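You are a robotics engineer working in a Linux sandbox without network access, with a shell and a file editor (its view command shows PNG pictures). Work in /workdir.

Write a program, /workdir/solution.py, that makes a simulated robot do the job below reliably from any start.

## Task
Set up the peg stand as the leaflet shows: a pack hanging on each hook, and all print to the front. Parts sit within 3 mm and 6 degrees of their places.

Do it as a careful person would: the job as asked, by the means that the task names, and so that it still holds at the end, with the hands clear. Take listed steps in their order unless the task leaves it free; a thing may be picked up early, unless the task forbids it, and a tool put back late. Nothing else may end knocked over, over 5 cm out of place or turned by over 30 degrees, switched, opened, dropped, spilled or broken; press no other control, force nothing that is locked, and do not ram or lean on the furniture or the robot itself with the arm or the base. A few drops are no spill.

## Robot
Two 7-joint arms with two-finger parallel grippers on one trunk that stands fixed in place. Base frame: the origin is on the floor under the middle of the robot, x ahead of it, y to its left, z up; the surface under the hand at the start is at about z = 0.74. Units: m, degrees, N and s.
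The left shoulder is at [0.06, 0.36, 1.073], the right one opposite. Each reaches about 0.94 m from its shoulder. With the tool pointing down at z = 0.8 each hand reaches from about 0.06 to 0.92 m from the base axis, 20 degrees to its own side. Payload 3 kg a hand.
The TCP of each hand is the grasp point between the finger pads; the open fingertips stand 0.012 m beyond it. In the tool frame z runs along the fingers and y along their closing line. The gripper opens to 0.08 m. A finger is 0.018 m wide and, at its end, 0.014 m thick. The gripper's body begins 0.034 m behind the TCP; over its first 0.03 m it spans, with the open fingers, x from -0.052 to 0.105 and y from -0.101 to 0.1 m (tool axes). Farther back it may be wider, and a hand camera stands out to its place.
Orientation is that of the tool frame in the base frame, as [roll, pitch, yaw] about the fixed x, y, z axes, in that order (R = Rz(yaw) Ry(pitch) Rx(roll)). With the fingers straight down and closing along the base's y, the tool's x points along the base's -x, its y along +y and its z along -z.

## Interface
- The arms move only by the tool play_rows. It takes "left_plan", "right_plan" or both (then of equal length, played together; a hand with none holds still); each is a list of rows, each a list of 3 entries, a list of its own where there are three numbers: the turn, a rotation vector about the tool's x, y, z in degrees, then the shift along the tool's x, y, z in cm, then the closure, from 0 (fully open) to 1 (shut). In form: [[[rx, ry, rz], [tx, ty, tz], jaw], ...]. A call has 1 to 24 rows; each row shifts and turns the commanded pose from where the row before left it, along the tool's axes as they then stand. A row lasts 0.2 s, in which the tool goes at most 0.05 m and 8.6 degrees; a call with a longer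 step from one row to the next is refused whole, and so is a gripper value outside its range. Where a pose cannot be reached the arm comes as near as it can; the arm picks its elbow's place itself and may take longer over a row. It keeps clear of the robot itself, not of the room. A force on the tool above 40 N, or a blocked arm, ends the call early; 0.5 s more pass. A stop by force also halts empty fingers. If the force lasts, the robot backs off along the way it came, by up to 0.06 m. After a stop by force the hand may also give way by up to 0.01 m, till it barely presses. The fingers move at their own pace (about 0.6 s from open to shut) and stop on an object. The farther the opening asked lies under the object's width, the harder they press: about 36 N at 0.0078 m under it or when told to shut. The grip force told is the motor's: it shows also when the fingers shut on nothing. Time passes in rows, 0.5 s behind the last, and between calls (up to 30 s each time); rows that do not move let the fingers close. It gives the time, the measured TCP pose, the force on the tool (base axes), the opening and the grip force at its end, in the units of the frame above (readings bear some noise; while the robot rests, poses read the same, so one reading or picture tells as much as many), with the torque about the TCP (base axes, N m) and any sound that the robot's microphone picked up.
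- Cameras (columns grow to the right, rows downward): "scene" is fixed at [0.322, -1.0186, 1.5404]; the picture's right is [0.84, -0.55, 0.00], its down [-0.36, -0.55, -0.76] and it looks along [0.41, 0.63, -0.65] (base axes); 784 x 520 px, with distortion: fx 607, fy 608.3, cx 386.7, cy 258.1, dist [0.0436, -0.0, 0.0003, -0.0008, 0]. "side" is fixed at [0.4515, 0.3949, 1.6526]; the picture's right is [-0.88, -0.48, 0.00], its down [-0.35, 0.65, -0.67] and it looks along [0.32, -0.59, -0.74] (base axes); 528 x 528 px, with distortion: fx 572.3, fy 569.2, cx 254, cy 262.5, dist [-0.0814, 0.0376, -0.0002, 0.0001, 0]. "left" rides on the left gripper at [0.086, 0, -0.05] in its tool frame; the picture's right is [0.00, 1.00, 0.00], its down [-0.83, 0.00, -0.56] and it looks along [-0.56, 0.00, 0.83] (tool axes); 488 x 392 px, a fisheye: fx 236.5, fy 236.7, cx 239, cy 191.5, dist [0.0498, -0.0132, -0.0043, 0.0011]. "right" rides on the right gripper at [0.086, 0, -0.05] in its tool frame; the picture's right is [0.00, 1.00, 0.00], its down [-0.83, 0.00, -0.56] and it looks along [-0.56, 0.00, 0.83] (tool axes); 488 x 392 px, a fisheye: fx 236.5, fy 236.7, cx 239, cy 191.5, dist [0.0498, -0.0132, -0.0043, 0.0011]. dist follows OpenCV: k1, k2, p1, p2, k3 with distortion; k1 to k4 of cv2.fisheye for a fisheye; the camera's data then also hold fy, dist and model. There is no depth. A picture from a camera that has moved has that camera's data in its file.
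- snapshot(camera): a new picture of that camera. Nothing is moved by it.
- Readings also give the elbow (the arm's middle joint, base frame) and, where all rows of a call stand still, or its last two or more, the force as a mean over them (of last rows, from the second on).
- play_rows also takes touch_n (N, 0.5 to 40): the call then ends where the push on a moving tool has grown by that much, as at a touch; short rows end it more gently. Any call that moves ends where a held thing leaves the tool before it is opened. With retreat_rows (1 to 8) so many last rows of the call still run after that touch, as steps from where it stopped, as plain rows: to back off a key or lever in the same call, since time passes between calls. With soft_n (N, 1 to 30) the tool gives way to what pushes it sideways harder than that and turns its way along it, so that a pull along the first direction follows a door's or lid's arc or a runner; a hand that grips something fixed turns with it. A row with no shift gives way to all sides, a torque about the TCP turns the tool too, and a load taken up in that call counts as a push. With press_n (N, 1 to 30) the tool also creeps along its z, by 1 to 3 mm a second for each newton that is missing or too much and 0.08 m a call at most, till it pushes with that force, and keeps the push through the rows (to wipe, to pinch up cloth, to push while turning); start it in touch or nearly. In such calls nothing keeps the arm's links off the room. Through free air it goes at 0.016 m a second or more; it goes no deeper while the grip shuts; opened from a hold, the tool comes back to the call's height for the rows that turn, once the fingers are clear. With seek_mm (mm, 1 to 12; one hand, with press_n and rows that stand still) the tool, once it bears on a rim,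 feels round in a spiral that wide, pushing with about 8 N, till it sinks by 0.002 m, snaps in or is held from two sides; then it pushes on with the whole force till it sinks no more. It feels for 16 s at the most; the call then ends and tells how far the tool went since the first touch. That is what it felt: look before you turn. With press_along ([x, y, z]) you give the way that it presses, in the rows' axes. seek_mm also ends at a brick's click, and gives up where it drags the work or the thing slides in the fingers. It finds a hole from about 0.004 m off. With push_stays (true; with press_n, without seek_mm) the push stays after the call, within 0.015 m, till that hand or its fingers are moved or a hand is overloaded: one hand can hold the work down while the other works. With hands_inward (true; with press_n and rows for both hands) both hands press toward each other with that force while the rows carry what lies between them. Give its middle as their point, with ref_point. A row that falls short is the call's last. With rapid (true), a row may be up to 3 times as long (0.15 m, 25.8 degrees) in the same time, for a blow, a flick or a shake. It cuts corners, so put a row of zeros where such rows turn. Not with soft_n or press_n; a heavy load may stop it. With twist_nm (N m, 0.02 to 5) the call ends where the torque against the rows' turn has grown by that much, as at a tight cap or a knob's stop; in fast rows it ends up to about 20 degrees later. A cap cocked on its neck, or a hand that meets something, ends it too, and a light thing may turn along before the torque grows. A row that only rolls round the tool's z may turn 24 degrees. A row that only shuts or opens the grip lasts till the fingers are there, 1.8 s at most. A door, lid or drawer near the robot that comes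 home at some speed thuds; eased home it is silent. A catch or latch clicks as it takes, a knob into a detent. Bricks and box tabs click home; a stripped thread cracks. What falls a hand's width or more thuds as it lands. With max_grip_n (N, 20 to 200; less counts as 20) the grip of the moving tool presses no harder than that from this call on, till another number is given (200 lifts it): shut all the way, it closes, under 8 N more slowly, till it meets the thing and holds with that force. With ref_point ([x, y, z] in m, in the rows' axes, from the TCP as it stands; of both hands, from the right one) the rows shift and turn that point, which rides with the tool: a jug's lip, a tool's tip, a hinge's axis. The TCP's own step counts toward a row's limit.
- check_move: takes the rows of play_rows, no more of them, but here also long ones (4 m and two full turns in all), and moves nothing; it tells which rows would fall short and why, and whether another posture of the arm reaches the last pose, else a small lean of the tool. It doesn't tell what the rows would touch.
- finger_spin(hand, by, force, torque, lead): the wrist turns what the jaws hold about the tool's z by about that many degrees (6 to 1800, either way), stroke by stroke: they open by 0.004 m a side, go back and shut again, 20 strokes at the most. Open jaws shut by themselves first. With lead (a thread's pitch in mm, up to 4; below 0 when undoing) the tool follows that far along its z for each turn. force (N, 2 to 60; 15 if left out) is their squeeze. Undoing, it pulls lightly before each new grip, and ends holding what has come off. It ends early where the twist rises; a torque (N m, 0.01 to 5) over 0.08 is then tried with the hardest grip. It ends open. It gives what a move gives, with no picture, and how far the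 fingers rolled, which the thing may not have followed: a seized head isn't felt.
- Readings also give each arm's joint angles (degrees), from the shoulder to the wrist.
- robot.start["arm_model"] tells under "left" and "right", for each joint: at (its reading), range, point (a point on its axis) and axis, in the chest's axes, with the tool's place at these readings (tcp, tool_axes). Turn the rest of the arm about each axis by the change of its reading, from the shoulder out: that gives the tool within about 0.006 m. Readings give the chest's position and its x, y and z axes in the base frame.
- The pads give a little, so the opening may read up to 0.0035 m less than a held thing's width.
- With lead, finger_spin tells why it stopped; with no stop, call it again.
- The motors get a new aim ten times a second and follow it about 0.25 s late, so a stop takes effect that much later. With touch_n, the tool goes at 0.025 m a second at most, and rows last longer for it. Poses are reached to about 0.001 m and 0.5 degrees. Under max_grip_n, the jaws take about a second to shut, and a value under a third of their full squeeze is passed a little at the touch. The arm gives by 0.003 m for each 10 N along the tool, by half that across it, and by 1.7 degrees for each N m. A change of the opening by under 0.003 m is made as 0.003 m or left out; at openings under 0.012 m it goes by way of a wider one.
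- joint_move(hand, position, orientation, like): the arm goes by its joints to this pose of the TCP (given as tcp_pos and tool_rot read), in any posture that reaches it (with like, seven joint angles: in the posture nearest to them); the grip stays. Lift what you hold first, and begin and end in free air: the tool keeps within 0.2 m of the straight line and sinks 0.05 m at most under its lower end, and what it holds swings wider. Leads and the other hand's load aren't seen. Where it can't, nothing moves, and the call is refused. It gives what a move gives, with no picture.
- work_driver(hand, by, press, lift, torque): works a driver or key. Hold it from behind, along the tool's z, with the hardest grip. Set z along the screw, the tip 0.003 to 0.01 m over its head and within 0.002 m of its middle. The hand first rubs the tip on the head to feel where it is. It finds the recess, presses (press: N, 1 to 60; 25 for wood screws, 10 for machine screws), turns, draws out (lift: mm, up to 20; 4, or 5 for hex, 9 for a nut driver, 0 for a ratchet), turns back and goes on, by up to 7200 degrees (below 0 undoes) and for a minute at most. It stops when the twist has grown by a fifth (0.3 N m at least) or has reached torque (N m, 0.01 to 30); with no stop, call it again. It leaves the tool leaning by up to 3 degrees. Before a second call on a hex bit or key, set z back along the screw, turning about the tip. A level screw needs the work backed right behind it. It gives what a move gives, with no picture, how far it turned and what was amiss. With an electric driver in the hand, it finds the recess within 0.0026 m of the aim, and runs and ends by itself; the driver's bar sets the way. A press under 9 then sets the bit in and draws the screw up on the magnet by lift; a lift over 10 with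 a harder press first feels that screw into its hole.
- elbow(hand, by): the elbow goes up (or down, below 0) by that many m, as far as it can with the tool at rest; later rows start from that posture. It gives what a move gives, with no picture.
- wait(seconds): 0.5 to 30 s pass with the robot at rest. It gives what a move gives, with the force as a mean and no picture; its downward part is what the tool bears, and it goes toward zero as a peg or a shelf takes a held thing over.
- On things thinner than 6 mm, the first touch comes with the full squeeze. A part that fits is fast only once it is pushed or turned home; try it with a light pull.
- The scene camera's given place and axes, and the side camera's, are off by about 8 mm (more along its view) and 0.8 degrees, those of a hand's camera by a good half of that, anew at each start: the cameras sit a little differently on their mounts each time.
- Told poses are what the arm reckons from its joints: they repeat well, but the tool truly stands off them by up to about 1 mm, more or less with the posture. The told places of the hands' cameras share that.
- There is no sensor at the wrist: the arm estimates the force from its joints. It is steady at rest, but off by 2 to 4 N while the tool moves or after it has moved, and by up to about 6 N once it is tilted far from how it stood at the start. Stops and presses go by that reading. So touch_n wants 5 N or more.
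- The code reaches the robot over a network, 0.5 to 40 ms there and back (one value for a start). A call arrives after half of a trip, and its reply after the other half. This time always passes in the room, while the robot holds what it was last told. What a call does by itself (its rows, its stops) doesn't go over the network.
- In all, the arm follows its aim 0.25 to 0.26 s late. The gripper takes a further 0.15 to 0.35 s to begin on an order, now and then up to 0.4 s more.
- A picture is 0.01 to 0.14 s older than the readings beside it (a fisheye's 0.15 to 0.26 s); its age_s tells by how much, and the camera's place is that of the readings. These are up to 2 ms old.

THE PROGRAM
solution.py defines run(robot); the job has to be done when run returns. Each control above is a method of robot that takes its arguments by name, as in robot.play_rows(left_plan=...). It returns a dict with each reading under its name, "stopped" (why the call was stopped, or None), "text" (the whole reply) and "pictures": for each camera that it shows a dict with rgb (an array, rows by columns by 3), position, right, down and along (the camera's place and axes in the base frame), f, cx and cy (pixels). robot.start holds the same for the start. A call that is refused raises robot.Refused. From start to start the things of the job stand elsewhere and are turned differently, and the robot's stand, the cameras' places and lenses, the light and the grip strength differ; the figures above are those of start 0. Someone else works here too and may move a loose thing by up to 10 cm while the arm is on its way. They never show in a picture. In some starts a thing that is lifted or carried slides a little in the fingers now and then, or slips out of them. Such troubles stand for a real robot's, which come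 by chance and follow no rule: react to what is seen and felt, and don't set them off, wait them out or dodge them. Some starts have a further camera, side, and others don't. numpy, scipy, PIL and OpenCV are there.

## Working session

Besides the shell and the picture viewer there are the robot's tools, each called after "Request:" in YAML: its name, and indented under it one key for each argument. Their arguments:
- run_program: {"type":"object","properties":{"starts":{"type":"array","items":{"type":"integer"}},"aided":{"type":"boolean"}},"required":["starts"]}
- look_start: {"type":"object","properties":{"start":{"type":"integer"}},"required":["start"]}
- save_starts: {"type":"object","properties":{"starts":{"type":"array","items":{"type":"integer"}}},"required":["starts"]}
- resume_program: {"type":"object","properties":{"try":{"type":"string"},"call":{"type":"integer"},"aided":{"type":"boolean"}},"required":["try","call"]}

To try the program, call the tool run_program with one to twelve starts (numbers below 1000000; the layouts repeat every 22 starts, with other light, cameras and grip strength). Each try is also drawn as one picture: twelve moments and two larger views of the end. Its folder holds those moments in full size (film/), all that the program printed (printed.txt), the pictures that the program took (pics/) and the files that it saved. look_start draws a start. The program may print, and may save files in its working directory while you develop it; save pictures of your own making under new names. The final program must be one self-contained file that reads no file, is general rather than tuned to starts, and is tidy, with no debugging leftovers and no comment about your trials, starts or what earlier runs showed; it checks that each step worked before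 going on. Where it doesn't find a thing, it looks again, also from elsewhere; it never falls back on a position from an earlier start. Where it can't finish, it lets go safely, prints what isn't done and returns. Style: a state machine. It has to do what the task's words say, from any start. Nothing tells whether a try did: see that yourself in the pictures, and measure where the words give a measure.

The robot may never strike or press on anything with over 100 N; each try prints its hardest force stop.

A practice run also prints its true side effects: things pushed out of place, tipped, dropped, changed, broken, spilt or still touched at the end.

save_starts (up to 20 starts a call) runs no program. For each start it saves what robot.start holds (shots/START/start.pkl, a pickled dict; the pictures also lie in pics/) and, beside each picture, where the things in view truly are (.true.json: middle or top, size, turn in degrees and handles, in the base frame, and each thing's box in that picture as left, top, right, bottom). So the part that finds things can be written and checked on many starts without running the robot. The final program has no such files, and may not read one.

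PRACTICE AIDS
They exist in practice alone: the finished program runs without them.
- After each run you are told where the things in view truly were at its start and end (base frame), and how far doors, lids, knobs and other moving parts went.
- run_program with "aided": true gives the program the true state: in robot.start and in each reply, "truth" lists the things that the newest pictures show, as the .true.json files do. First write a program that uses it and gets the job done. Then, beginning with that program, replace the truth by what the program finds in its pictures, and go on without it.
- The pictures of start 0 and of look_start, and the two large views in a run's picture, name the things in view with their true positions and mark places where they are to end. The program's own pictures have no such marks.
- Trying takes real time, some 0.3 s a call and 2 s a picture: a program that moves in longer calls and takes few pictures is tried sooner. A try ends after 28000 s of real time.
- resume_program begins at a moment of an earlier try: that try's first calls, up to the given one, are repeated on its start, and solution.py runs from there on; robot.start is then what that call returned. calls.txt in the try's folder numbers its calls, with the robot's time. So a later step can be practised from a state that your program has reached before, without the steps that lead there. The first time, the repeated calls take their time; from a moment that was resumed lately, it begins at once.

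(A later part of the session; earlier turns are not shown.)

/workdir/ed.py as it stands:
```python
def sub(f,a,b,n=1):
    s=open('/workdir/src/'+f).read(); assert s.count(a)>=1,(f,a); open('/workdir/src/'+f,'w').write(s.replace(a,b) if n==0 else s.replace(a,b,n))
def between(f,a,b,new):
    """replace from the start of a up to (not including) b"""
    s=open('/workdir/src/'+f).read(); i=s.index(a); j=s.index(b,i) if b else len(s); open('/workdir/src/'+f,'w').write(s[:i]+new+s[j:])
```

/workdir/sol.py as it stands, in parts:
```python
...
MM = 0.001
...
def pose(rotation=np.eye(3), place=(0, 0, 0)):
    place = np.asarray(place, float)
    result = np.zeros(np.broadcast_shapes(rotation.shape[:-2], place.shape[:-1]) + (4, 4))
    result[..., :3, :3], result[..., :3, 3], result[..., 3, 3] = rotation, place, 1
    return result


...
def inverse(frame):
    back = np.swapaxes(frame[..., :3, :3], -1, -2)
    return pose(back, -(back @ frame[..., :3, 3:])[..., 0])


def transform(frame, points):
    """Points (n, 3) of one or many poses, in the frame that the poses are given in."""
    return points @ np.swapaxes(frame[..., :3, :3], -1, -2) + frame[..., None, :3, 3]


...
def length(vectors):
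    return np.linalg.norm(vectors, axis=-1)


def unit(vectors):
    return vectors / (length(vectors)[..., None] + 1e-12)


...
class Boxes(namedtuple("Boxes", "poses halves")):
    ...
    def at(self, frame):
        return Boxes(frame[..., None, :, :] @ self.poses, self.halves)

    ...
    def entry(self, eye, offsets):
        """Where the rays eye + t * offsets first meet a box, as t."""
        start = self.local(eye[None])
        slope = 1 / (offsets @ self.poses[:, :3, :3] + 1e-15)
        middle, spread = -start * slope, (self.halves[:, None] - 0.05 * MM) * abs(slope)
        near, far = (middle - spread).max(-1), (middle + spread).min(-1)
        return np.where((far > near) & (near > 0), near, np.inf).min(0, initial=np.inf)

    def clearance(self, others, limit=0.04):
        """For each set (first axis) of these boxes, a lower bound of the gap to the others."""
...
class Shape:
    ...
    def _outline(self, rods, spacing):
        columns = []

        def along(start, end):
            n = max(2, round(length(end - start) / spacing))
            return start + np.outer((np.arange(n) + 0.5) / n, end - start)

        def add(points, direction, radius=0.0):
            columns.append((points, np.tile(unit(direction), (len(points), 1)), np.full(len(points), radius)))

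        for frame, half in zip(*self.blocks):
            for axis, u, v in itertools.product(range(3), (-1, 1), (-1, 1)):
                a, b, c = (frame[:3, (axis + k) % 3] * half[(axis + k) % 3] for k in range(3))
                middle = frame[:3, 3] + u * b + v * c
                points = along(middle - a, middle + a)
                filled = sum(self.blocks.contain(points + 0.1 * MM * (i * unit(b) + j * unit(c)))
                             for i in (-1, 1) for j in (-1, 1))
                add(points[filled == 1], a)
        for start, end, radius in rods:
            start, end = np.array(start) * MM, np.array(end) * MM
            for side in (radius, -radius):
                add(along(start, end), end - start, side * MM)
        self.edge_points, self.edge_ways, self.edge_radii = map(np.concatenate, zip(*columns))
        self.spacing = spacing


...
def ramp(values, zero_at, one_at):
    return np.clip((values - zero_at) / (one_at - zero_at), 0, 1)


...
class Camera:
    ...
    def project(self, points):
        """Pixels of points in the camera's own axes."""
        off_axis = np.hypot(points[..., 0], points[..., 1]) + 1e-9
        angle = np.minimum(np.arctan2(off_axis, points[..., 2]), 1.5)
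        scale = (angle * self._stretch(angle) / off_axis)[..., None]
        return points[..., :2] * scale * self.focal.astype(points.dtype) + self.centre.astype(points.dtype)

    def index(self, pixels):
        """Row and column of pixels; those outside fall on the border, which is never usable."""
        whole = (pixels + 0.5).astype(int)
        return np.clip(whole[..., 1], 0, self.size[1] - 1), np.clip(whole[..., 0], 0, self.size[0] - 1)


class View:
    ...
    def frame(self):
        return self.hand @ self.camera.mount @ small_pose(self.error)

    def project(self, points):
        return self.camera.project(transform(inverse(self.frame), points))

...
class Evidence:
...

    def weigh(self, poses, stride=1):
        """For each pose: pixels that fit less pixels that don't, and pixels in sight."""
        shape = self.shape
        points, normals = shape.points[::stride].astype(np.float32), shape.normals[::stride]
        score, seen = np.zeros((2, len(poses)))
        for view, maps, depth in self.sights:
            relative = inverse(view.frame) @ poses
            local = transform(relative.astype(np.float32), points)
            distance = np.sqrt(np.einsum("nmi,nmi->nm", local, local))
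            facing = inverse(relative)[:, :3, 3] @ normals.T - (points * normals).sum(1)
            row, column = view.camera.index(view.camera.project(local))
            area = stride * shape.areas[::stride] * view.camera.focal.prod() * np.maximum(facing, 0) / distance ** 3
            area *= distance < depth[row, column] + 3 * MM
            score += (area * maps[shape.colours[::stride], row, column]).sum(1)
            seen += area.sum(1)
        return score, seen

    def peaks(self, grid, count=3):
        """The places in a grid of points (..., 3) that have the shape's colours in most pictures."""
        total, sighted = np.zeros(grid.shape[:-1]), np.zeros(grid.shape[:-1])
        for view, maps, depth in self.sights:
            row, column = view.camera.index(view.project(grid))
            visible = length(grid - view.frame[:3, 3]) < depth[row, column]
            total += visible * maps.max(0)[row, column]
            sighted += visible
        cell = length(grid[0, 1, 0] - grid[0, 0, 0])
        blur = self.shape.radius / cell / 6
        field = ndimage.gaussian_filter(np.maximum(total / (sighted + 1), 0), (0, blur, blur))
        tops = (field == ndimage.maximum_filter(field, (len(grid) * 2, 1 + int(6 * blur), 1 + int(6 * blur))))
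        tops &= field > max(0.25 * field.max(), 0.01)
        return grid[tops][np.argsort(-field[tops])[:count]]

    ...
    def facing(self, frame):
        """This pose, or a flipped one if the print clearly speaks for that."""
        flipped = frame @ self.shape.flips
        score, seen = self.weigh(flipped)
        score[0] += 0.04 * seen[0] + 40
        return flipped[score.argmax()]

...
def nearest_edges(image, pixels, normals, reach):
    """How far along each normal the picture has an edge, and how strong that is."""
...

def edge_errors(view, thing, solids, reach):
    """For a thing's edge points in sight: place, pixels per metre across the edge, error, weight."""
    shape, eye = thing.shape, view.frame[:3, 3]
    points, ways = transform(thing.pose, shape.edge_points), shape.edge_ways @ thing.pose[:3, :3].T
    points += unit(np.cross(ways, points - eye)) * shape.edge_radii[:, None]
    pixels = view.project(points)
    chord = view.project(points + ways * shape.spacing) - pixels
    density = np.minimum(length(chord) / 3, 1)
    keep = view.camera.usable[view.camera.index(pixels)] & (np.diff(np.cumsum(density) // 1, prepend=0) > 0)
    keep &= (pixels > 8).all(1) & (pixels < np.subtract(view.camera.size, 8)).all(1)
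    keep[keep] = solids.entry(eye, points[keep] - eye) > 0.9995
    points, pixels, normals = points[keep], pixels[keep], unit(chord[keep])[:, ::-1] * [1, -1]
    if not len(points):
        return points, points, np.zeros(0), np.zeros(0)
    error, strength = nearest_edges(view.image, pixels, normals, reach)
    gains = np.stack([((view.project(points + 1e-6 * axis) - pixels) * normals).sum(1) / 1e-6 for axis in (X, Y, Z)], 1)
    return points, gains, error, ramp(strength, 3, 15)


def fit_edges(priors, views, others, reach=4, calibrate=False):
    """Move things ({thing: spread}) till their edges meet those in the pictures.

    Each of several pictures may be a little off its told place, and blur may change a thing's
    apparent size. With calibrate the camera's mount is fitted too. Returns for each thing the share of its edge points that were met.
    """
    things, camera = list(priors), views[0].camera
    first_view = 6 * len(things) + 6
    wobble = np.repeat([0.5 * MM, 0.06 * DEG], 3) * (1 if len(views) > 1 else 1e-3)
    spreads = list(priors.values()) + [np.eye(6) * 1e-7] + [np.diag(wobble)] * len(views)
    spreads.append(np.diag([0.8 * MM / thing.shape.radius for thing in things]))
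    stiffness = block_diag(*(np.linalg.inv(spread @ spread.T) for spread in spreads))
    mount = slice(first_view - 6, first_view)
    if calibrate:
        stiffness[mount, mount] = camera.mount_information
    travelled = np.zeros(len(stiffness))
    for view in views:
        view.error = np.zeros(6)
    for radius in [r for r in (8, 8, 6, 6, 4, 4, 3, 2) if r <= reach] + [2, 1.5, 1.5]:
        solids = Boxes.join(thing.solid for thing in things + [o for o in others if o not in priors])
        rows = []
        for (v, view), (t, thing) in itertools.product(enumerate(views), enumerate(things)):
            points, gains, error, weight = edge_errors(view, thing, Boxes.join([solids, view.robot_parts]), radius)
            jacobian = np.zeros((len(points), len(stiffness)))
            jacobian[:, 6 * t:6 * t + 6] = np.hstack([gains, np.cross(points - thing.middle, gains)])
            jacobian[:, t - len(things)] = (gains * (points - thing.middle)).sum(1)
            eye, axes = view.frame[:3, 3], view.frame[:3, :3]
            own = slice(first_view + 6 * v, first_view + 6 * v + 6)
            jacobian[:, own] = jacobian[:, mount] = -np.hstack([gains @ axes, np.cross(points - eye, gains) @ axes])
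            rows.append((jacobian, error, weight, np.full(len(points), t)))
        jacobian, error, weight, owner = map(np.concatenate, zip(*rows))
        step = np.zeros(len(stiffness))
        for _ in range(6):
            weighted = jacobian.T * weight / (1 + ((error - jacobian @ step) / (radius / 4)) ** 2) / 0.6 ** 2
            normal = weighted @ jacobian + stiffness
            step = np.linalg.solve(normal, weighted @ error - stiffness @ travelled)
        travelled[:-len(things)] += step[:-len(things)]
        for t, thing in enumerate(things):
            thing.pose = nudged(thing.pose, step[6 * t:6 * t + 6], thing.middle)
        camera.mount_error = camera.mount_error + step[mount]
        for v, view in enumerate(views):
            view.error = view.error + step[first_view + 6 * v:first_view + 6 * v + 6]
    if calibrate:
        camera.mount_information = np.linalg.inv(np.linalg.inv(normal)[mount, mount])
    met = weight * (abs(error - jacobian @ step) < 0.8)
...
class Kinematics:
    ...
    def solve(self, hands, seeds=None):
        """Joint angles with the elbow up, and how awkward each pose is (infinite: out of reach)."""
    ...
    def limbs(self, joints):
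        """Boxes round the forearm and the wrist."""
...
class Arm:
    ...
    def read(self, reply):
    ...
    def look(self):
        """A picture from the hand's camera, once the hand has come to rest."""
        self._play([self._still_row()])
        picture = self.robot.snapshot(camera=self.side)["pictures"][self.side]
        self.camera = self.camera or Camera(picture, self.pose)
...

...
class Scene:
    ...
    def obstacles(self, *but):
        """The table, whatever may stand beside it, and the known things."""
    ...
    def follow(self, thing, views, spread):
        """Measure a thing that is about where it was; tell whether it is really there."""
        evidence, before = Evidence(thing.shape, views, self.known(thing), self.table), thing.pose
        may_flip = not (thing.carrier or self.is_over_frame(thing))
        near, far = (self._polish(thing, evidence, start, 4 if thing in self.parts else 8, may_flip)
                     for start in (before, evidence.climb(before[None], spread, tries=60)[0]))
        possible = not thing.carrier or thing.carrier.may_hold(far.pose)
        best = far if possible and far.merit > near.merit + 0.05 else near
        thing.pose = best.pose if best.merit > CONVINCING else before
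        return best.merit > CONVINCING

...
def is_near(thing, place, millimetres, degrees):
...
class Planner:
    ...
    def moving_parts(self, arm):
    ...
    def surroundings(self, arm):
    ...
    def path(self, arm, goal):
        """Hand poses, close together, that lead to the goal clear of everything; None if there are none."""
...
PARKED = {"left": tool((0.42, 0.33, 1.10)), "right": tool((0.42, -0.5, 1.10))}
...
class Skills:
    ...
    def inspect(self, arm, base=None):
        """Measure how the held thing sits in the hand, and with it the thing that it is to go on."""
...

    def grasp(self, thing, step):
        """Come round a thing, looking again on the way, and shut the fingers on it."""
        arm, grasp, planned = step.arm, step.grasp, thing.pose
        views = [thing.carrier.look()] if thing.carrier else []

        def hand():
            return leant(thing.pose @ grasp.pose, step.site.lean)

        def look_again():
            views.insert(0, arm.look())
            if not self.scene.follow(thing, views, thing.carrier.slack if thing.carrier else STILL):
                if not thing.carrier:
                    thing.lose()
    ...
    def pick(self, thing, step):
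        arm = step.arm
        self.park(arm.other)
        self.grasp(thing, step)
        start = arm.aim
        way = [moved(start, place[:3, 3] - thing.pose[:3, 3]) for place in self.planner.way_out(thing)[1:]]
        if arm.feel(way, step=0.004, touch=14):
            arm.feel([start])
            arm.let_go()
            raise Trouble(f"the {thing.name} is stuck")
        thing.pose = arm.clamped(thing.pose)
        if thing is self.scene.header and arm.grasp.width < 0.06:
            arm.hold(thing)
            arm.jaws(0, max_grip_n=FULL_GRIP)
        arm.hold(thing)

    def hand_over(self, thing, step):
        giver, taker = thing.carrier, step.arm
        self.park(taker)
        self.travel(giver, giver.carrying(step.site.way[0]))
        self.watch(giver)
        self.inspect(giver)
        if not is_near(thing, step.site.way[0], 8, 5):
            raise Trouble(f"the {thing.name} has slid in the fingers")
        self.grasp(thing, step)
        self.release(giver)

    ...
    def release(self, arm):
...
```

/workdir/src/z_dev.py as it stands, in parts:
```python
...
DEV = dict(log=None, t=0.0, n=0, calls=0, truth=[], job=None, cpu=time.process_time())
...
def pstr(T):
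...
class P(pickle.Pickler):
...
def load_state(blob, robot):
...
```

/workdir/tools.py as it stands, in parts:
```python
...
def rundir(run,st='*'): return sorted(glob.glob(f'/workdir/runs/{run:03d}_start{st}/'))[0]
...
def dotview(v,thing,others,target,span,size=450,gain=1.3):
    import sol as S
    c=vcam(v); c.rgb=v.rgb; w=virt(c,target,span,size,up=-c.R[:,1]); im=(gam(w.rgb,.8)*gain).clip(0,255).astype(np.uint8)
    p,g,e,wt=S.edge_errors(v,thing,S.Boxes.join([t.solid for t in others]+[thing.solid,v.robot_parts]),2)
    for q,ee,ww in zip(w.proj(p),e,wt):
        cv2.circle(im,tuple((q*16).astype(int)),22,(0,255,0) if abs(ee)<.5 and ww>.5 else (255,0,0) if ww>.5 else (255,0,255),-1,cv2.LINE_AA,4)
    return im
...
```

View /workdir/tmp/a.png

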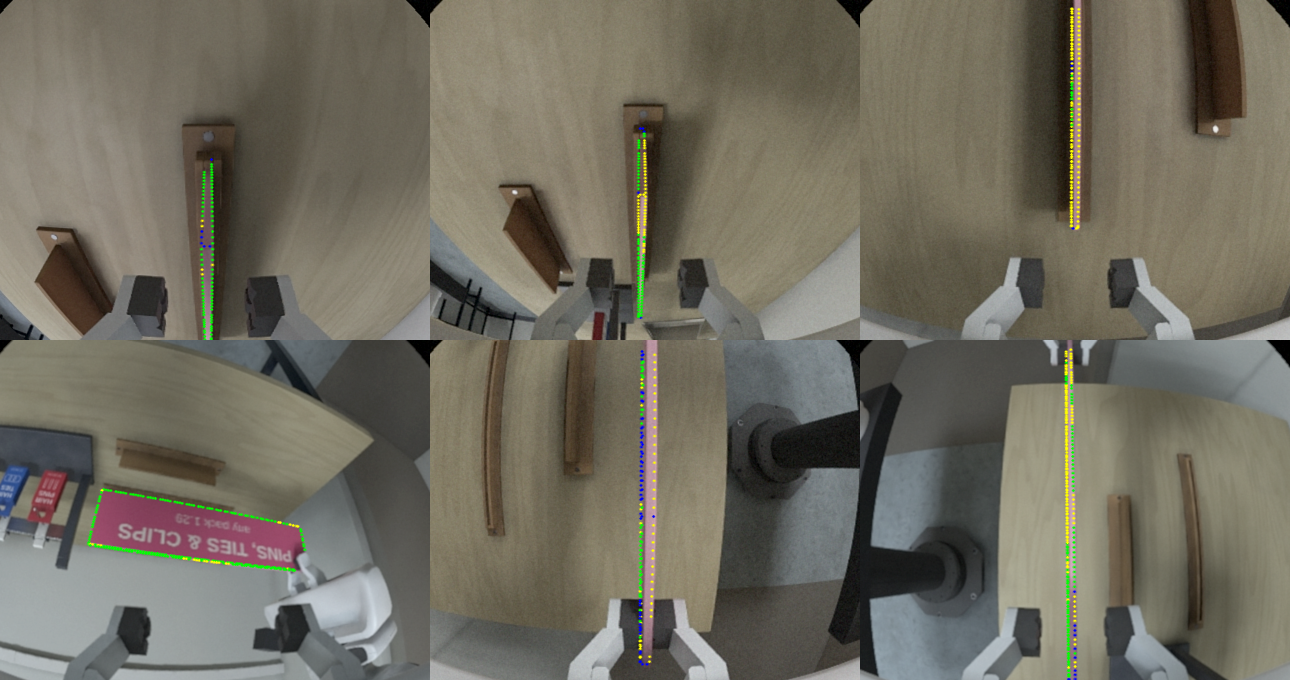

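```bash
cd /workdir && python3 - <<'E'
from ed import *
# edges know their outward direction; blur may thicken or thin a thing
sub('b_shapes.py','''        def add(points, direction, radius=0.0):
            columns.append((points, np.tile(unit(direction), (len(points), 1)), np.full(len(points), radius)))
''','''        def add(points, direction, outward, radius=0.0):
            columns.append((points, *(np.tile(way, (len(points), 1)) for way in (unit(direction), outward)),
                            np.full(len(points), radius)))
''')
sub('b_shapes.py','add(points[filled == 1], a)','add(points[filled == 1], a, u * unit(b) + v * unit(c))')
sub('b_shapes.py','add(along(start, end), end - start, side * MM)','add(along(start, end), end - start, np.zeros(3), side * MM)')
sub('b_shapes.py','self.edge_points, self.edge_ways, self.edge_radii =','self.edge_points, self.edge_ways, self.edge_outwards, self.edge_radii =')
between('c_vision.py','def edge_errors(','def fit_edges(','''def edge_errors(view, thing, solids, reach):
    """For a thing's edge points in sight: place, pixels per metre of shift and of thickening, error, weight."""
    shape, eye, axes = thing.shape, view.frame[:3, 3], thing.pose[:3, :3]
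    points, ways = transform(thing.pose, shape.edge_points), shape.edge_ways @ axes.T
    radial = unit(np.cross(ways, points - eye)) * shape.edge_radii[:, None]
    points, outwards = points + radial, shape.edge_outwards @ axes.T + unit(radial)
    pixels = view.project(points)
    chord = view.project(points + ways * shape.spacing) - pixels
    density = np.minimum(length(chord) / 3, 1)
    keep = view.camera.usable[view.camera.index(pixels)] & (np.diff(np.cumsum(density) // 1, prepend=0) > 0)
    keep &= (pixels > 8).all(1) & (pixels < np.subtract(view.camera.size, 8)).all(1)
    keep[keep] = solids.entry(eye, points[keep] - eye) > 0.9995
    points, pixels, normals = points[keep], pixels[keep], unit(chord[keep])[:, ::-1] * [1, -1]
    if not len(points):
        return points, points, *np.zeros((3, 0))
    error, strength = nearest_edges(view.image, pixels, normals, reach)
    gains = np.stack([((view.project(points + 1e-6 * axis) - pixels) * normals).sum(1) / 1e-6 for axis in (X, Y, Z)], 1)
    return points, gains, (gains * outwards[keep]).sum(1), error, ramp(strength, 3, 15)


''')
sub('c_vision.py','''and blur may change a thing's
    apparent size. With''','''and its blur may thicken or
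    thin a thing. With''')
sub('c_vision.py','''    spreads.append(np.diag([0.8 * MM / thing.shape.radius for thing in things]))
''','''    sightings = list(itertools.product(enumerate(views), enumerate(things)))
    spreads.append(np.eye(len(sightings)) * 0.3 * MM)
''')
sub('c_vision.py','''        for (v, view), (t, thing) in itertools.product(enumerate(views), enumerate(things)):
            points, gains, error, weight =''','''        for k, ((v, view), (t, thing)) in enumerate(sightings):
            points, gains, thickening, error, weight =''')
sub('c_vision.py','''jacobian[:, t - len(things)] = (gains * (points - thing.middle)).sum(1)''','''jacobian[:, k - len(sightings)] = thickening''')
sub('c_vision.py','travelled[:-len(things)] += step[:-len(things)]','travelled[:-len(sightings)] += step[:-len(sightings)]')
between('c_vision.py','    def weigh(','    def peaks(','''    def weigh(self, poses, stride=1, prints_only=False):
        """For each pose: pixels that fit less pixels that don't, and pixels in sight."""
        shape = self.shape
        chosen = abs(shape.normals[:, 0]) > 0.9 if prints_only else slice(None, None, stride)
        points, normals = shape.points[chosen].astype(np.float32), shape.normals[chosen]
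        score, seen = np.zeros((2, len(poses)))
        for view, maps, depth in self.sights:
            relative = inverse(view.frame) @ poses
            local = transform(relative.astype(np.float32), points)
            distance = np.sqrt(np.einsum("nmi,nmi->nm", local, local))
            cosine = (inverse(relative)[:, :3, 3] @ normals.T - (points * normals).sum(1)) / distance
            row, column = view.camera.index(view.camera.project(local))
            area = stride * shape.areas[chosen] * view.camera.focal.prod() * cosine / distance ** 2
            area *= (distance < depth[row, column] + 3 * MM) & (cosine > 0.25 * prints_only)
            score += (area * maps[shape.colours[chosen], row, column]).sum(1)
            seen += area.sum(1)
        return score, seen

''')
sub('c_vision.py','''self.weigh(flipped)
        score[0] += 0.04 * seen[0] + 40''','''self.weigh(flipped, prints_only=True)
        score[0] += 0.05 * seen[0] + 60''')
sub('e_scene.py','far.merit > near.merit + 0.05','far.merit > 1.12 * near.merit + 0.02')
sub('g_skills.py','''    def grasp(self, thing, step):''','''    def grasp(self, thing, step, views=()):''')
sub('g_skills.py','''        views = [thing.carrier.look()] if thing.carrier else []
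''','''        views = list(views)
''')
sub('g_skills.py','''        self.inspect(giver)
        if not is_near(thing, step.site.way[0], 8, 5):''','''        views = self.inspect(giver)
        if not is_near(thing, step.site.way[0], 10, 6):''')
sub('g_skills.py','''        self.grasp(thing, step)
        self.release(giver)''','''        self.grasp(thing, step, views)
        self.release(giver)''')
s=open('tools.py').read().replace('p,g,e,wt=S.edge_errors','p,g,_,e,wt=S.edge_errors')
s+='''
def lstate(run,st,calls=None,name='*'):
    """the Job saved by a dev run (latest at or before that call), with the present code"""
    import importlib, types
    m=sys.modules.get('devsol')
    if m is None:
        m=sys.modules['devsol']=types.ModuleType('devsol'); exec(compile(open('/workdir/sol.py').read()+open('/workdir/src/z_dev.py').read(),'devsol','exec'),m.__dict__)
        m.DEV['log']=sys.stdout
    fs=[f for f in sorted(glob.glob(rundir(run,st)+'state_*_%s.bin'%name)) if calls is None or int(f.split('state_')[1][:4])<=calls]
    job=m.load_state(open(fs[-1],'rb').read(),None); m.DEV['job']=job
    return m,job
'''
open('tools.py','w').write(s)
E
./build.sh; cat > tmp/a.py <<'E'
import sys; sys.path.insert(0,'/workdir')
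from tools import *
for st in ('1','10'):
    S,job=lstate(14,st); sk=job.skills; P=job.planner; a=sk.left
    print(S.pstr(a.pose),np.degrees(a.joints).round(),S.pstr(sk.right.pose))
    g=S.PARKED['left']; print(np.degrees(a.kinematics.solve(g[None])[0]).round(), P.moving_parts(a).at(np.array([a.pose,g])).clearance(P.surroundings(a)), P.path(a,g) is not None, job.scene.obstacles().poses[1,:3,3]-job.scene.obstacles().halves[1])
    print(a.kinematics.solve(a.pose[None],a.joints[None])[1], a.kinematics.limbs(a.joints[None]).clearance(job.scene.obstacles()))
E
python3 tmp/a.py
```

```text
(0.8450 0.2301 0.8097)[-180.    12.2   89.9] [  3.  68.   8.  50.   5.  61. -87.] (0.4203 -0.5009 1.1003)[ 179.7    0.1 -179.9]
[[  4. -35.   1. 148.   1.  67.   4.]] [0. 0.] False [0.  0.6 0. ]
[0.5] [0.]
(0.6267 0.5050 1.1112)[179.8 -22.5 -89.8] [ 12.  12. -37. 100.  28.  82.  59.] (0.4199 -0.5006 1.0998)[179.7   0.3 179.9]
[[  4. -35.   1. 148.   1.  67.   4.]] [-0.1  0. ] False [0.  0.5 0. ]
[0.] [-0.3]
```

```bash
cd /workdir && wc -l src/*.py && cat build.sh
```

```text
   156 src/a_geometry.py
   189 src/b_shapes.py
   380 src/c_vision.py
   222 src/d_arm.py
   201 src/e_scene.py
   361 src/f_planner.py
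   309 src/g_skills.py
   161 src/h_main.py
    80 src/x_base.py
    25 src/x_survey.py
    42 src/x_t1.py
    34 src/x_t2.py
    52 src/x_t3.py
    20 src/x_t4.py
    12 src/x_t5.py
   121 src/z_dev.py
  2365 total
#!/bin/sh
# build.sh [dev [extra.py ...] | final | resume STATEFILE [extra.py ...]]
cd /workdir; cat src/[a-h]_*.py > sol.py
m=$1; [ -n "$1" ] && shift
if [ "$m" = dev ]; then cat sol.py src/z_dev.py "$@" > solution.py
elif [ "$m" = resume ]; then f=$1; shift; cat sol.py src/z_dev.py "$@" > solution.py
  python3 -c "
import base64,sys,os
f='$f'; _,n,st=os.path.basename(f)[:-4].split('_',2)
print('RESUME = (%r, %r, %d)'%(base64.b64encode(open(f,'rb').read()).decode(),st,int(n)))" >> solution.py
elif [ "$m" = final ]; then cp sol.py solution.py; fi
```

```bash
cd /workdir && cat src/a_geometry.py src/b_shapes.py
```

```text
"""Set up the peg stand: hooks on the bar, a pack on each hook, the header in the posts.

Every thing is found and measured by fitting its shape to the hand cameras' pictures.
A planner chooses grasps, set-downs and hand-overs, and a state machine runs the steps,
checks each one and goes back where a thing has moved, slid or fallen.

Poses are 4 x 4 matrices in the base frame, in metres. A thing's own axes are: x towards
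its back, y to its left as the robot faces its front, z up.
"""
import itertools
import math
from collections import Counter, namedtuple
from enum import Enum

import cv2
import numpy as np
from scipy import ndimage
from scipy.linalg import block_diag
from scipy.spatial.transform import Rotation

MM = 0.001
DEG = math.pi / 180
TABLE_Z = 0.74
X, Y, Z = np.eye(3)


# ---------------------------------------------------------------- poses

def turn(vector):
    """Rotation matrices from rotation vectors."""
    vector = np.asarray(vector, float)
    return Rotation.from_rotvec(vector.reshape(-1, 3)).as_matrix().reshape(vector.shape + (3,))


def turn_vector(matrix):
    """Rotation vectors from rotation matrices or poses."""
    matrix = matrix[..., :3, :3]
    return Rotation.from_matrix(matrix.reshape(-1, 3, 3)).as_rotvec().reshape(matrix.shape[:-1])


def pose(rotation=np.eye(3), place=(0, 0, 0)):
    place = np.asarray(place, float)
    result = np.zeros(np.broadcast_shapes(rotation.shape[:-2], place.shape[:-1]) + (4, 4))
    result[..., :3, :3], result[..., :3, 3], result[..., 3, 3] = rotation, place, 1
    return result


def shift(*millimetres):
    return pose(place=np.array(millimetres, float) * MM)


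def about(axis, degrees):
    return pose(turn(np.multiply.outer(np.multiply(degrees, DEG), axis)))


def inverse(frame):
    back = np.swapaxes(frame[..., :3, :3], -1, -2)
    return pose(back, -(back @ frame[..., :3, 3:])[..., 0])


def transform(frame, points):
    """Points (n, 3) of one or many poses, in the frame that the poses are given in."""
    return points @ np.swapaxes(frame[..., :3, :3], -1, -2) + frame[..., None, :3, 3]


def moved(frame, offset):
    return pose(frame[..., :3, :3], frame[..., :3, 3] + offset)


def nudged(frame, step, pivot):
    """The pose shifted by step[:3] and turned by step[3:] about a point, in base axes."""
    rotation = turn(step[..., 3:])
    arm = (rotation @ (frame[..., :3, 3] - pivot)[..., None])[..., 0]
    return pose(rotation @ frame[..., :3, :3], pivot + arm + step[..., :3])


def length(vectors):
    return np.linalg.norm(vectors, axis=-1)


def unit(vectors):
    return vectors / (length(vectors)[..., None] + 1e-12)


def angle_between(first, second):
    """The turn from one pose to another, in degrees."""
    trace = (first[..., :3, :3] * second[..., :3, :3]).sum((-1, -2))
    return np.arccos(np.clip((trace - 1) / 2, -1, 1)) / DEG


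def swing(start, end):
    """The shortest turn from one direction to another, as a rotation vector."""
    normal = np.cross(start, end)
    return unit(normal) * np.arctan2(length(normal), (start * end).sum(-1))[..., None]


def heading(frame):
    return math.atan2(frame[1, 0], frame[0, 0]) / DEG


class Boxes(namedtuple("Boxes", "poses halves")):
    """Oriented boxes: the poses of their middles and their half sizes."""

    def at(self, frame):
        return Boxes(frame[..., None, :, :] @ self.poses, self.halves)

    @staticmethod
    def join(groups):
        groups = [Boxes(np.zeros((0, 4, 4)), np.zeros((0, 3)))] + list(groups)
        return Boxes(*(np.concatenate(parts) for parts in zip(*groups)))

    def local(self, points):
        return transform(inverse(self.poses), points)

    def contain(self, points):
        return (abs(self.local(points)) < self.halves[:, None]).all(-1).any(0)

    def lowest(self):
        return (self.poses[:, 2, 3] - (abs(self.poses[:, 2, :3]) * self.halves).sum(1)).min()

    def entry(self, eye, offsets):
        """Where the rays eye + t * offsets first meet a box, as t."""
        start = self.local(eye[None])
        slope = 1 / (offsets @ self.poses[:, :3, :3] + 1e-15)
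        middle, spread = -start * slope, (self.halves[:, None] - 0.05 * MM) * abs(slope)
        near, far = (middle - spread).max(-1), (middle + spread).min(-1)
        return np.where((far > near) & (near > 0), near, np.inf).min(0, initial=np.inf)

    def clearance(self, others, limit=0.04):
        """For each set (first axis) of these boxes, a lower bound of the gap to the others."""
        poses = self.poses.reshape((-1,) + self.poses.shape[-3:])
        halves = np.broadcast_to(self.halves, poses.shape[:2] + (3,))
        result = np.full(len(poses), limit)
        centres = others.local(poses[..., :3, 3].reshape(-1, 3))
        outside = length(np.maximum(abs(centres) - others.halves[:, None], 0))
        other, own = np.nonzero(outside < length(halves).ravel() + limit)
        a, b = others.halves[other], halves.reshape(-1, 3)[own]
        t = centres[other, own]
        r = np.swapaxes(others.poses[other, :3, :3], 1, 2) @ poses.reshape(-1, 4, 4)[own, :3, :3]
        s = abs(r)
        gap = np.maximum((abs(t) - a - np.einsum("nij,nj->ni", s, b)).max(1),
                         (abs(np.einsum("ni,nij->nj", t, r)) - b - np.einsum("ni,nij->nj", a, s)).max(1))
        for i, j in itertools.product(range(3), repeat=2):
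            i1, i2, j1, j2 = (i + 1) % 3, (i + 2) % 3, (j + 1) % 3, (j + 2) % 3
            size = np.hypot(r[:, i1, j], r[:, i2, j])
            apart = (abs(t[:, i2] * r[:, i1, j] - t[:, i1] * r[:, i2, j]) - a[:, i1] * s[:, i2, j]
                     - a[:, i2] * s[:, i1, j] - b[:, j1] * s[:, i, j2] - b[:, j2] * s[:, i, j1])
            gap = np.where(size > 0.05, np.maximum(gap, apart / (size + 1e-9)), gap)
        np.minimum.at(result, own // poses.shape[1], gap)
        return result


def box(x, y, z, frame=np.eye(4)):
    """One box from its extents in mm; a single number stands for plus and minus that."""
    span = np.array([(-e, e) if np.isscalar(e) else sorted(e) for e in (x, y, z)], float) * MM
    return Boxes((frame @ pose(place=span.mean(1)))[None], (np.diff(span, axis=1) / 2).T)


# ---------------------------------------------------------------- shapes

def scatter(count):
    """Evenly spread points in the square from -1 to 1."""
    steps = np.arange(count)[:, None] + 0.5
    return np.hstack([steps / count, steps * 0.6180339887 % 1]) * 2 - 1


class Shape:
    """A rigid shape with what is needed to find it: coloured surface points and edge points.

    parts: (box, colour); rods: (from, to, radius) in mm; prints: (box, colour) that recolour
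    the surface inside them; rests: the turns in which it can stand or lie on a level top;
    flips: the turns that only its print gives away.
    """

    def __init__(self, parts, prints=(), rods=(), rod_colour=None, rests=(np.eye(4),), flips=(), spacing=2.0, points=500):
        self.flips = np.array([np.eye(4), *flips])
        self.blocks = Boxes.join(part for part, _ in parts)
        parts = parts + [(self._round_rod(*rod), rod_colour) for rod in rods]
        self.solid = Boxes.join(part for part, _ in parts)
        signs = np.array(list(itertools.product((-1, 1), repeat=3)))
        self.corners = transform(self.solid.poses, signs * self.solid.halves[:, None]).reshape(-1, 3)
        self.rests = np.array([moved(rest, -Z * min(transform(rest, self.corners)[:, 2].min(), 0)) for rest in rests])
        self._cover(parts, prints, points)
        self._outline(rods, spacing * MM)
        self.radius = length(self.corners - self.middle).max()

    @staticmethod
    def _round_rod(start, end, radius):
        start, end = np.array(start) * MM, np.array(end) * MM
        frame = pose(turn(swing(Z, unit(end - start))), (start + end) / 2)
        return box(0.7 * radius, 0.7 * radius, length(end - start) / 2 / MM, frame)

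    def _cover(self, parts, prints, count):
        faces = [(frame, half, axis, side, colour) for (((frame,), (half,)), colour) in parts
                 for axis in range(3) for side in (-1, 1) if colour]
        areas = [4 * half.prod() / half[axis] for _, half, axis, _, _ in faces]
        columns = []
        for (frame, half, axis, side, colour), area in zip(faces, areas):
            n = max(3, round(count * area / sum(areas)))
            across = sorted(set(range(3)) - {axis}, key=lambda k: -half[k])
            local = np.full((n, 3), float(side))
            local[:, across] = scatter(n)
            columns.append((transform(frame, local * half), np.tile(side * frame[:3, axis], (n, 1)),
                            np.full(n, area / n), np.full(n, colour, object)))
        points, normals, areas, colours = map(np.concatenate, zip(*columns))
        for region, colour in prints:
            colours[region.contain(points)] = colour
        bare = ~self.blocks.contain(points + 0.1 * MM * normals)
        self.points, self.normals, self.areas = points[bare], normals[bare], areas[bare]
        self.palette = sorted(set(colours[bare]))
        self.colours = np.array([self.palette.index(colour) for colour in colours[bare]])
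        self.middle = np.average(self.points, axis=0, weights=self.areas)

    def _outline(self, rods, spacing):
        columns = []

        def along(start, end):
            n = max(2, round(length(end - start) / spacing))
            return start + np.outer((np.arange(n) + 0.5) / n, end - start)

        def add(points, direction, outward, radius=0.0):
            columns.append((points, *(np.tile(way, (len(points), 1)) for way in (unit(direction), outward)),
                            np.full(len(points), radius)))

        for frame, half in zip(*self.blocks):
            for axis, u, v in itertools.product(range(3), (-1, 1), (-1, 1)):
                a, b, c = (frame[:3, (axis + k) % 3] * half[(axis + k) % 3] for k in range(3))
                middle = frame[:3, 3] + u * b + v * c
                points = along(middle - a, middle + a)
                filled = sum(self.blocks.contain(points + 0.1 * MM * (i * unit(b) + j * unit(c)))
                             for i in (-1, 1) for j in (-1, 1))
                add(points[filled == 1], a, u * unit(b) + v * unit(c))
        for start, end, radius in rods:
            start, end = np.array(start) * MM, np.array(end) * MM
            for side in (radius, -radius):
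                add(along(start, end), end - start, np.zeros(3), side * MM)
        self.edge_points, self.edge_ways, self.edge_outwards, self.edge_radii = map(np.concatenate, zip(*columns))
        self.spacing = spacing


HOOK_PITCH = 85
BASE_TOP = 12
BAR_TOP = 164
POST_TOP = 216
SLOT_FLOOR = 200.4
RACK_PITCH = 65
RACK_TOP = 50
PRONG_DROP = 21.8
PRONG_REACH = 67.5
HOLE_MIDDLE = 91.3
HANG_HEIGHT = 96.2
HOLE_TOP = 98.5
PACK_AHEAD = 35
HEADER_HALF = 140
HEADER_HEIGHT = 70
HOLDER_FLOOR = 6
HOLDER_TOP = 21

LYING = [about(Y, 90), about(Y, -90), about(X, 90), about(X, -90)]

FRAME = Shape(
    [(box((-110.4, 30), 150.2, (5.4, BASE_TOP)), "dark"), (box(3.1, 127.6, (136.3, BAR_TOP)), None)]
    + [(part, "dark") for side in (-1, 1) for part in (
        box(7.6, (127.6 * side, 146.8 * side), (BASE_TOP, SLOT_FLOOR)),
        box((2.3, 7.6), (127.6 * side, 146.8 * side), (SLOT_FLOOR, POST_TOP)),
        box((-7.6, -2.3), (127.6 * side, 146.8 * side), (SLOT_FLOOR, POST_TOP)),
        box(2.3, (140.5 * side, 146.8 * side), (SLOT_FLOOR, POST_TOP)))]
    + [(box(3, (10.9 * side, 16.5 * side), (BAR_TOP, 171.5), shift(0, k * HOOK_PITCH, 0)), "dark")
       for k in (-1, 0, 1) for side in (-1, 1)],
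    spacing=2.5, points=1200)

RACK = Shape([(box(20, 105, (0, 5)), "brown"), (box(3, 90, (5, RACK_TOP)), "brown")], spacing=3)

HOOK = Shape(
    [(box(3.3, 9.8, (4.8, 19.8)), "white"), (box(7.3, 9.9, (0, 4.8)), "white"),
     (box((-7.3, -3.5), 9.9, (-29.7, 0)), "white"), (box((3.4, 7.3), 9.9, (-19, 0)), "white")],
    rods=[((-7.3, 0, -PRONG_DROP), (-56, 0, -PRONG_DROP), 1.2), ((-56, 0, -PRONG_DROP), (-PRONG_REACH, 0, -18), 1.2)],
    rod_colour="label", rests=[np.eye(4), about(Y, -150), about(Y, 90)] + LYING[2:], spacing=1.2, points=450)

PACKS = {colour: Shape(
    [(box(9.7, 22.6, (0, 78.2)), colour), (box(1.1, 22.6, (78.2, 86.4)), colour), (box(1.1, 22.6, (HOLE_TOP, 106.2)), colour)]
    + [(part, colour) for side in (-1, 1) for part in (
        box(1.1, (7.9 * side, 22.6 * side), (86.4, HOLE_TOP)),
        box(1.1, (0, 10 * side), (0, 4.5), shift(0, 0, HOLE_TOP) @ about(X, -27 * side)))],
    prints=[(box((9.6, 11), 23, (0, 78.2)), "label")], rests=[np.eye(4)] + LYING, flips=[about(Z, 180)], points=700)
    for colour in ("red", "blue", "yellow")}


def header_board(bottom):
    """The header's part and its prints, with its lower edge at that height."""
    base = shift(0, 0, bottom)
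    return ([(box(2, HEADER_HALF, (0, HEADER_HEIGHT), base), "pale")],
            [(box((-3, -1.9), HEADER_HALF, (0, HEADER_HEIGHT), base), "pink"), (box((-3, -1.9), 114, (39, 60), base), "title")])


HEADER = Shape(*header_board(0), rests=LYING[:2], spacing=3, points=1000,
               flips=[about(Z, 180)] + [shift(0, 0, HEADER_HEIGHT) @ about(axis, 180) for axis in (X, Y)])

HOLDER_PARTS = [(box(15, 160, (0, HOLDER_FLOOR)), "brown")] + [
    (box((2.5 * side, 8 * side), 146, (HOLDER_FLOOR, HOLDER_TOP)), "brown") for side in (-1, 1)]
HOLDER = Shape(HOLDER_PARTS, spacing=4)
FULL_HOLDER = Shape(HOLDER_PARTS + header_board(HOLDER_FLOOR)[0], header_board(HOLDER_FLOOR)[1], spacing=4, points=1200)

LEAFLET = Shape([(box((0, 3), 210, (0, 300), shift(0, 0, 4) @ about(Y, 30)), "paper"), (box((0, 190), 210, (0, 3)), None)],
                spacing=8, points=900)

FINGERTIP = 12
FINGER_HALF = 9
HAND_BODY = Boxes.join([
    box(25, 102, (-46, -33)), box(33, 104, (-112, -46)), box((-55, -28), 24, (-100, -54)),
    box((28, 90), 14, (-95, -62)), box(22, 22, (-26, 2), shift(86, 0, -50) @ about(Y, -34.25)),
    box(45, 24, (-260, -112)), box(35, 35, (-260, -112)), box(24, 45, (-260, -112))])


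def finger_boxes(width):
    """The fingers in the tool's frame, the jaws being that far apart."""
    inner = width / 2 / MM
    return Boxes.join(part for side in (-1, 1) for part in (
        box(FINGER_HALF, (side * inner, side * (inner + 14)), (-10, FINGERTIP)),
        box(10.5, (side * (inner + 1), side * (inner + 21)), (-22, -10)),
        box(10.5, (side * (inner + 8), side * (inner + 28)), (-36, -22))))


def hand_boxes(width):
    return Boxes.join([finger_boxes(width), HAND_BODY])


class Thing:
    """A thing in the room; its pose is None while its place is not known."""

    def __init__(self, name, shape):
        self.name, self.shape = name, shape
        self.pose = self.last_pose = self.carrier = None

    def lose(self):
        if self.pose is not None:
            self.pose, self.last_pose = None, self.pose

    @property
    def middle(self):
        return transform(self.pose, self.shape.middle[None])[0]

    @property
    def solid(self):
        return self.shape.solid.at(self.pose)
```

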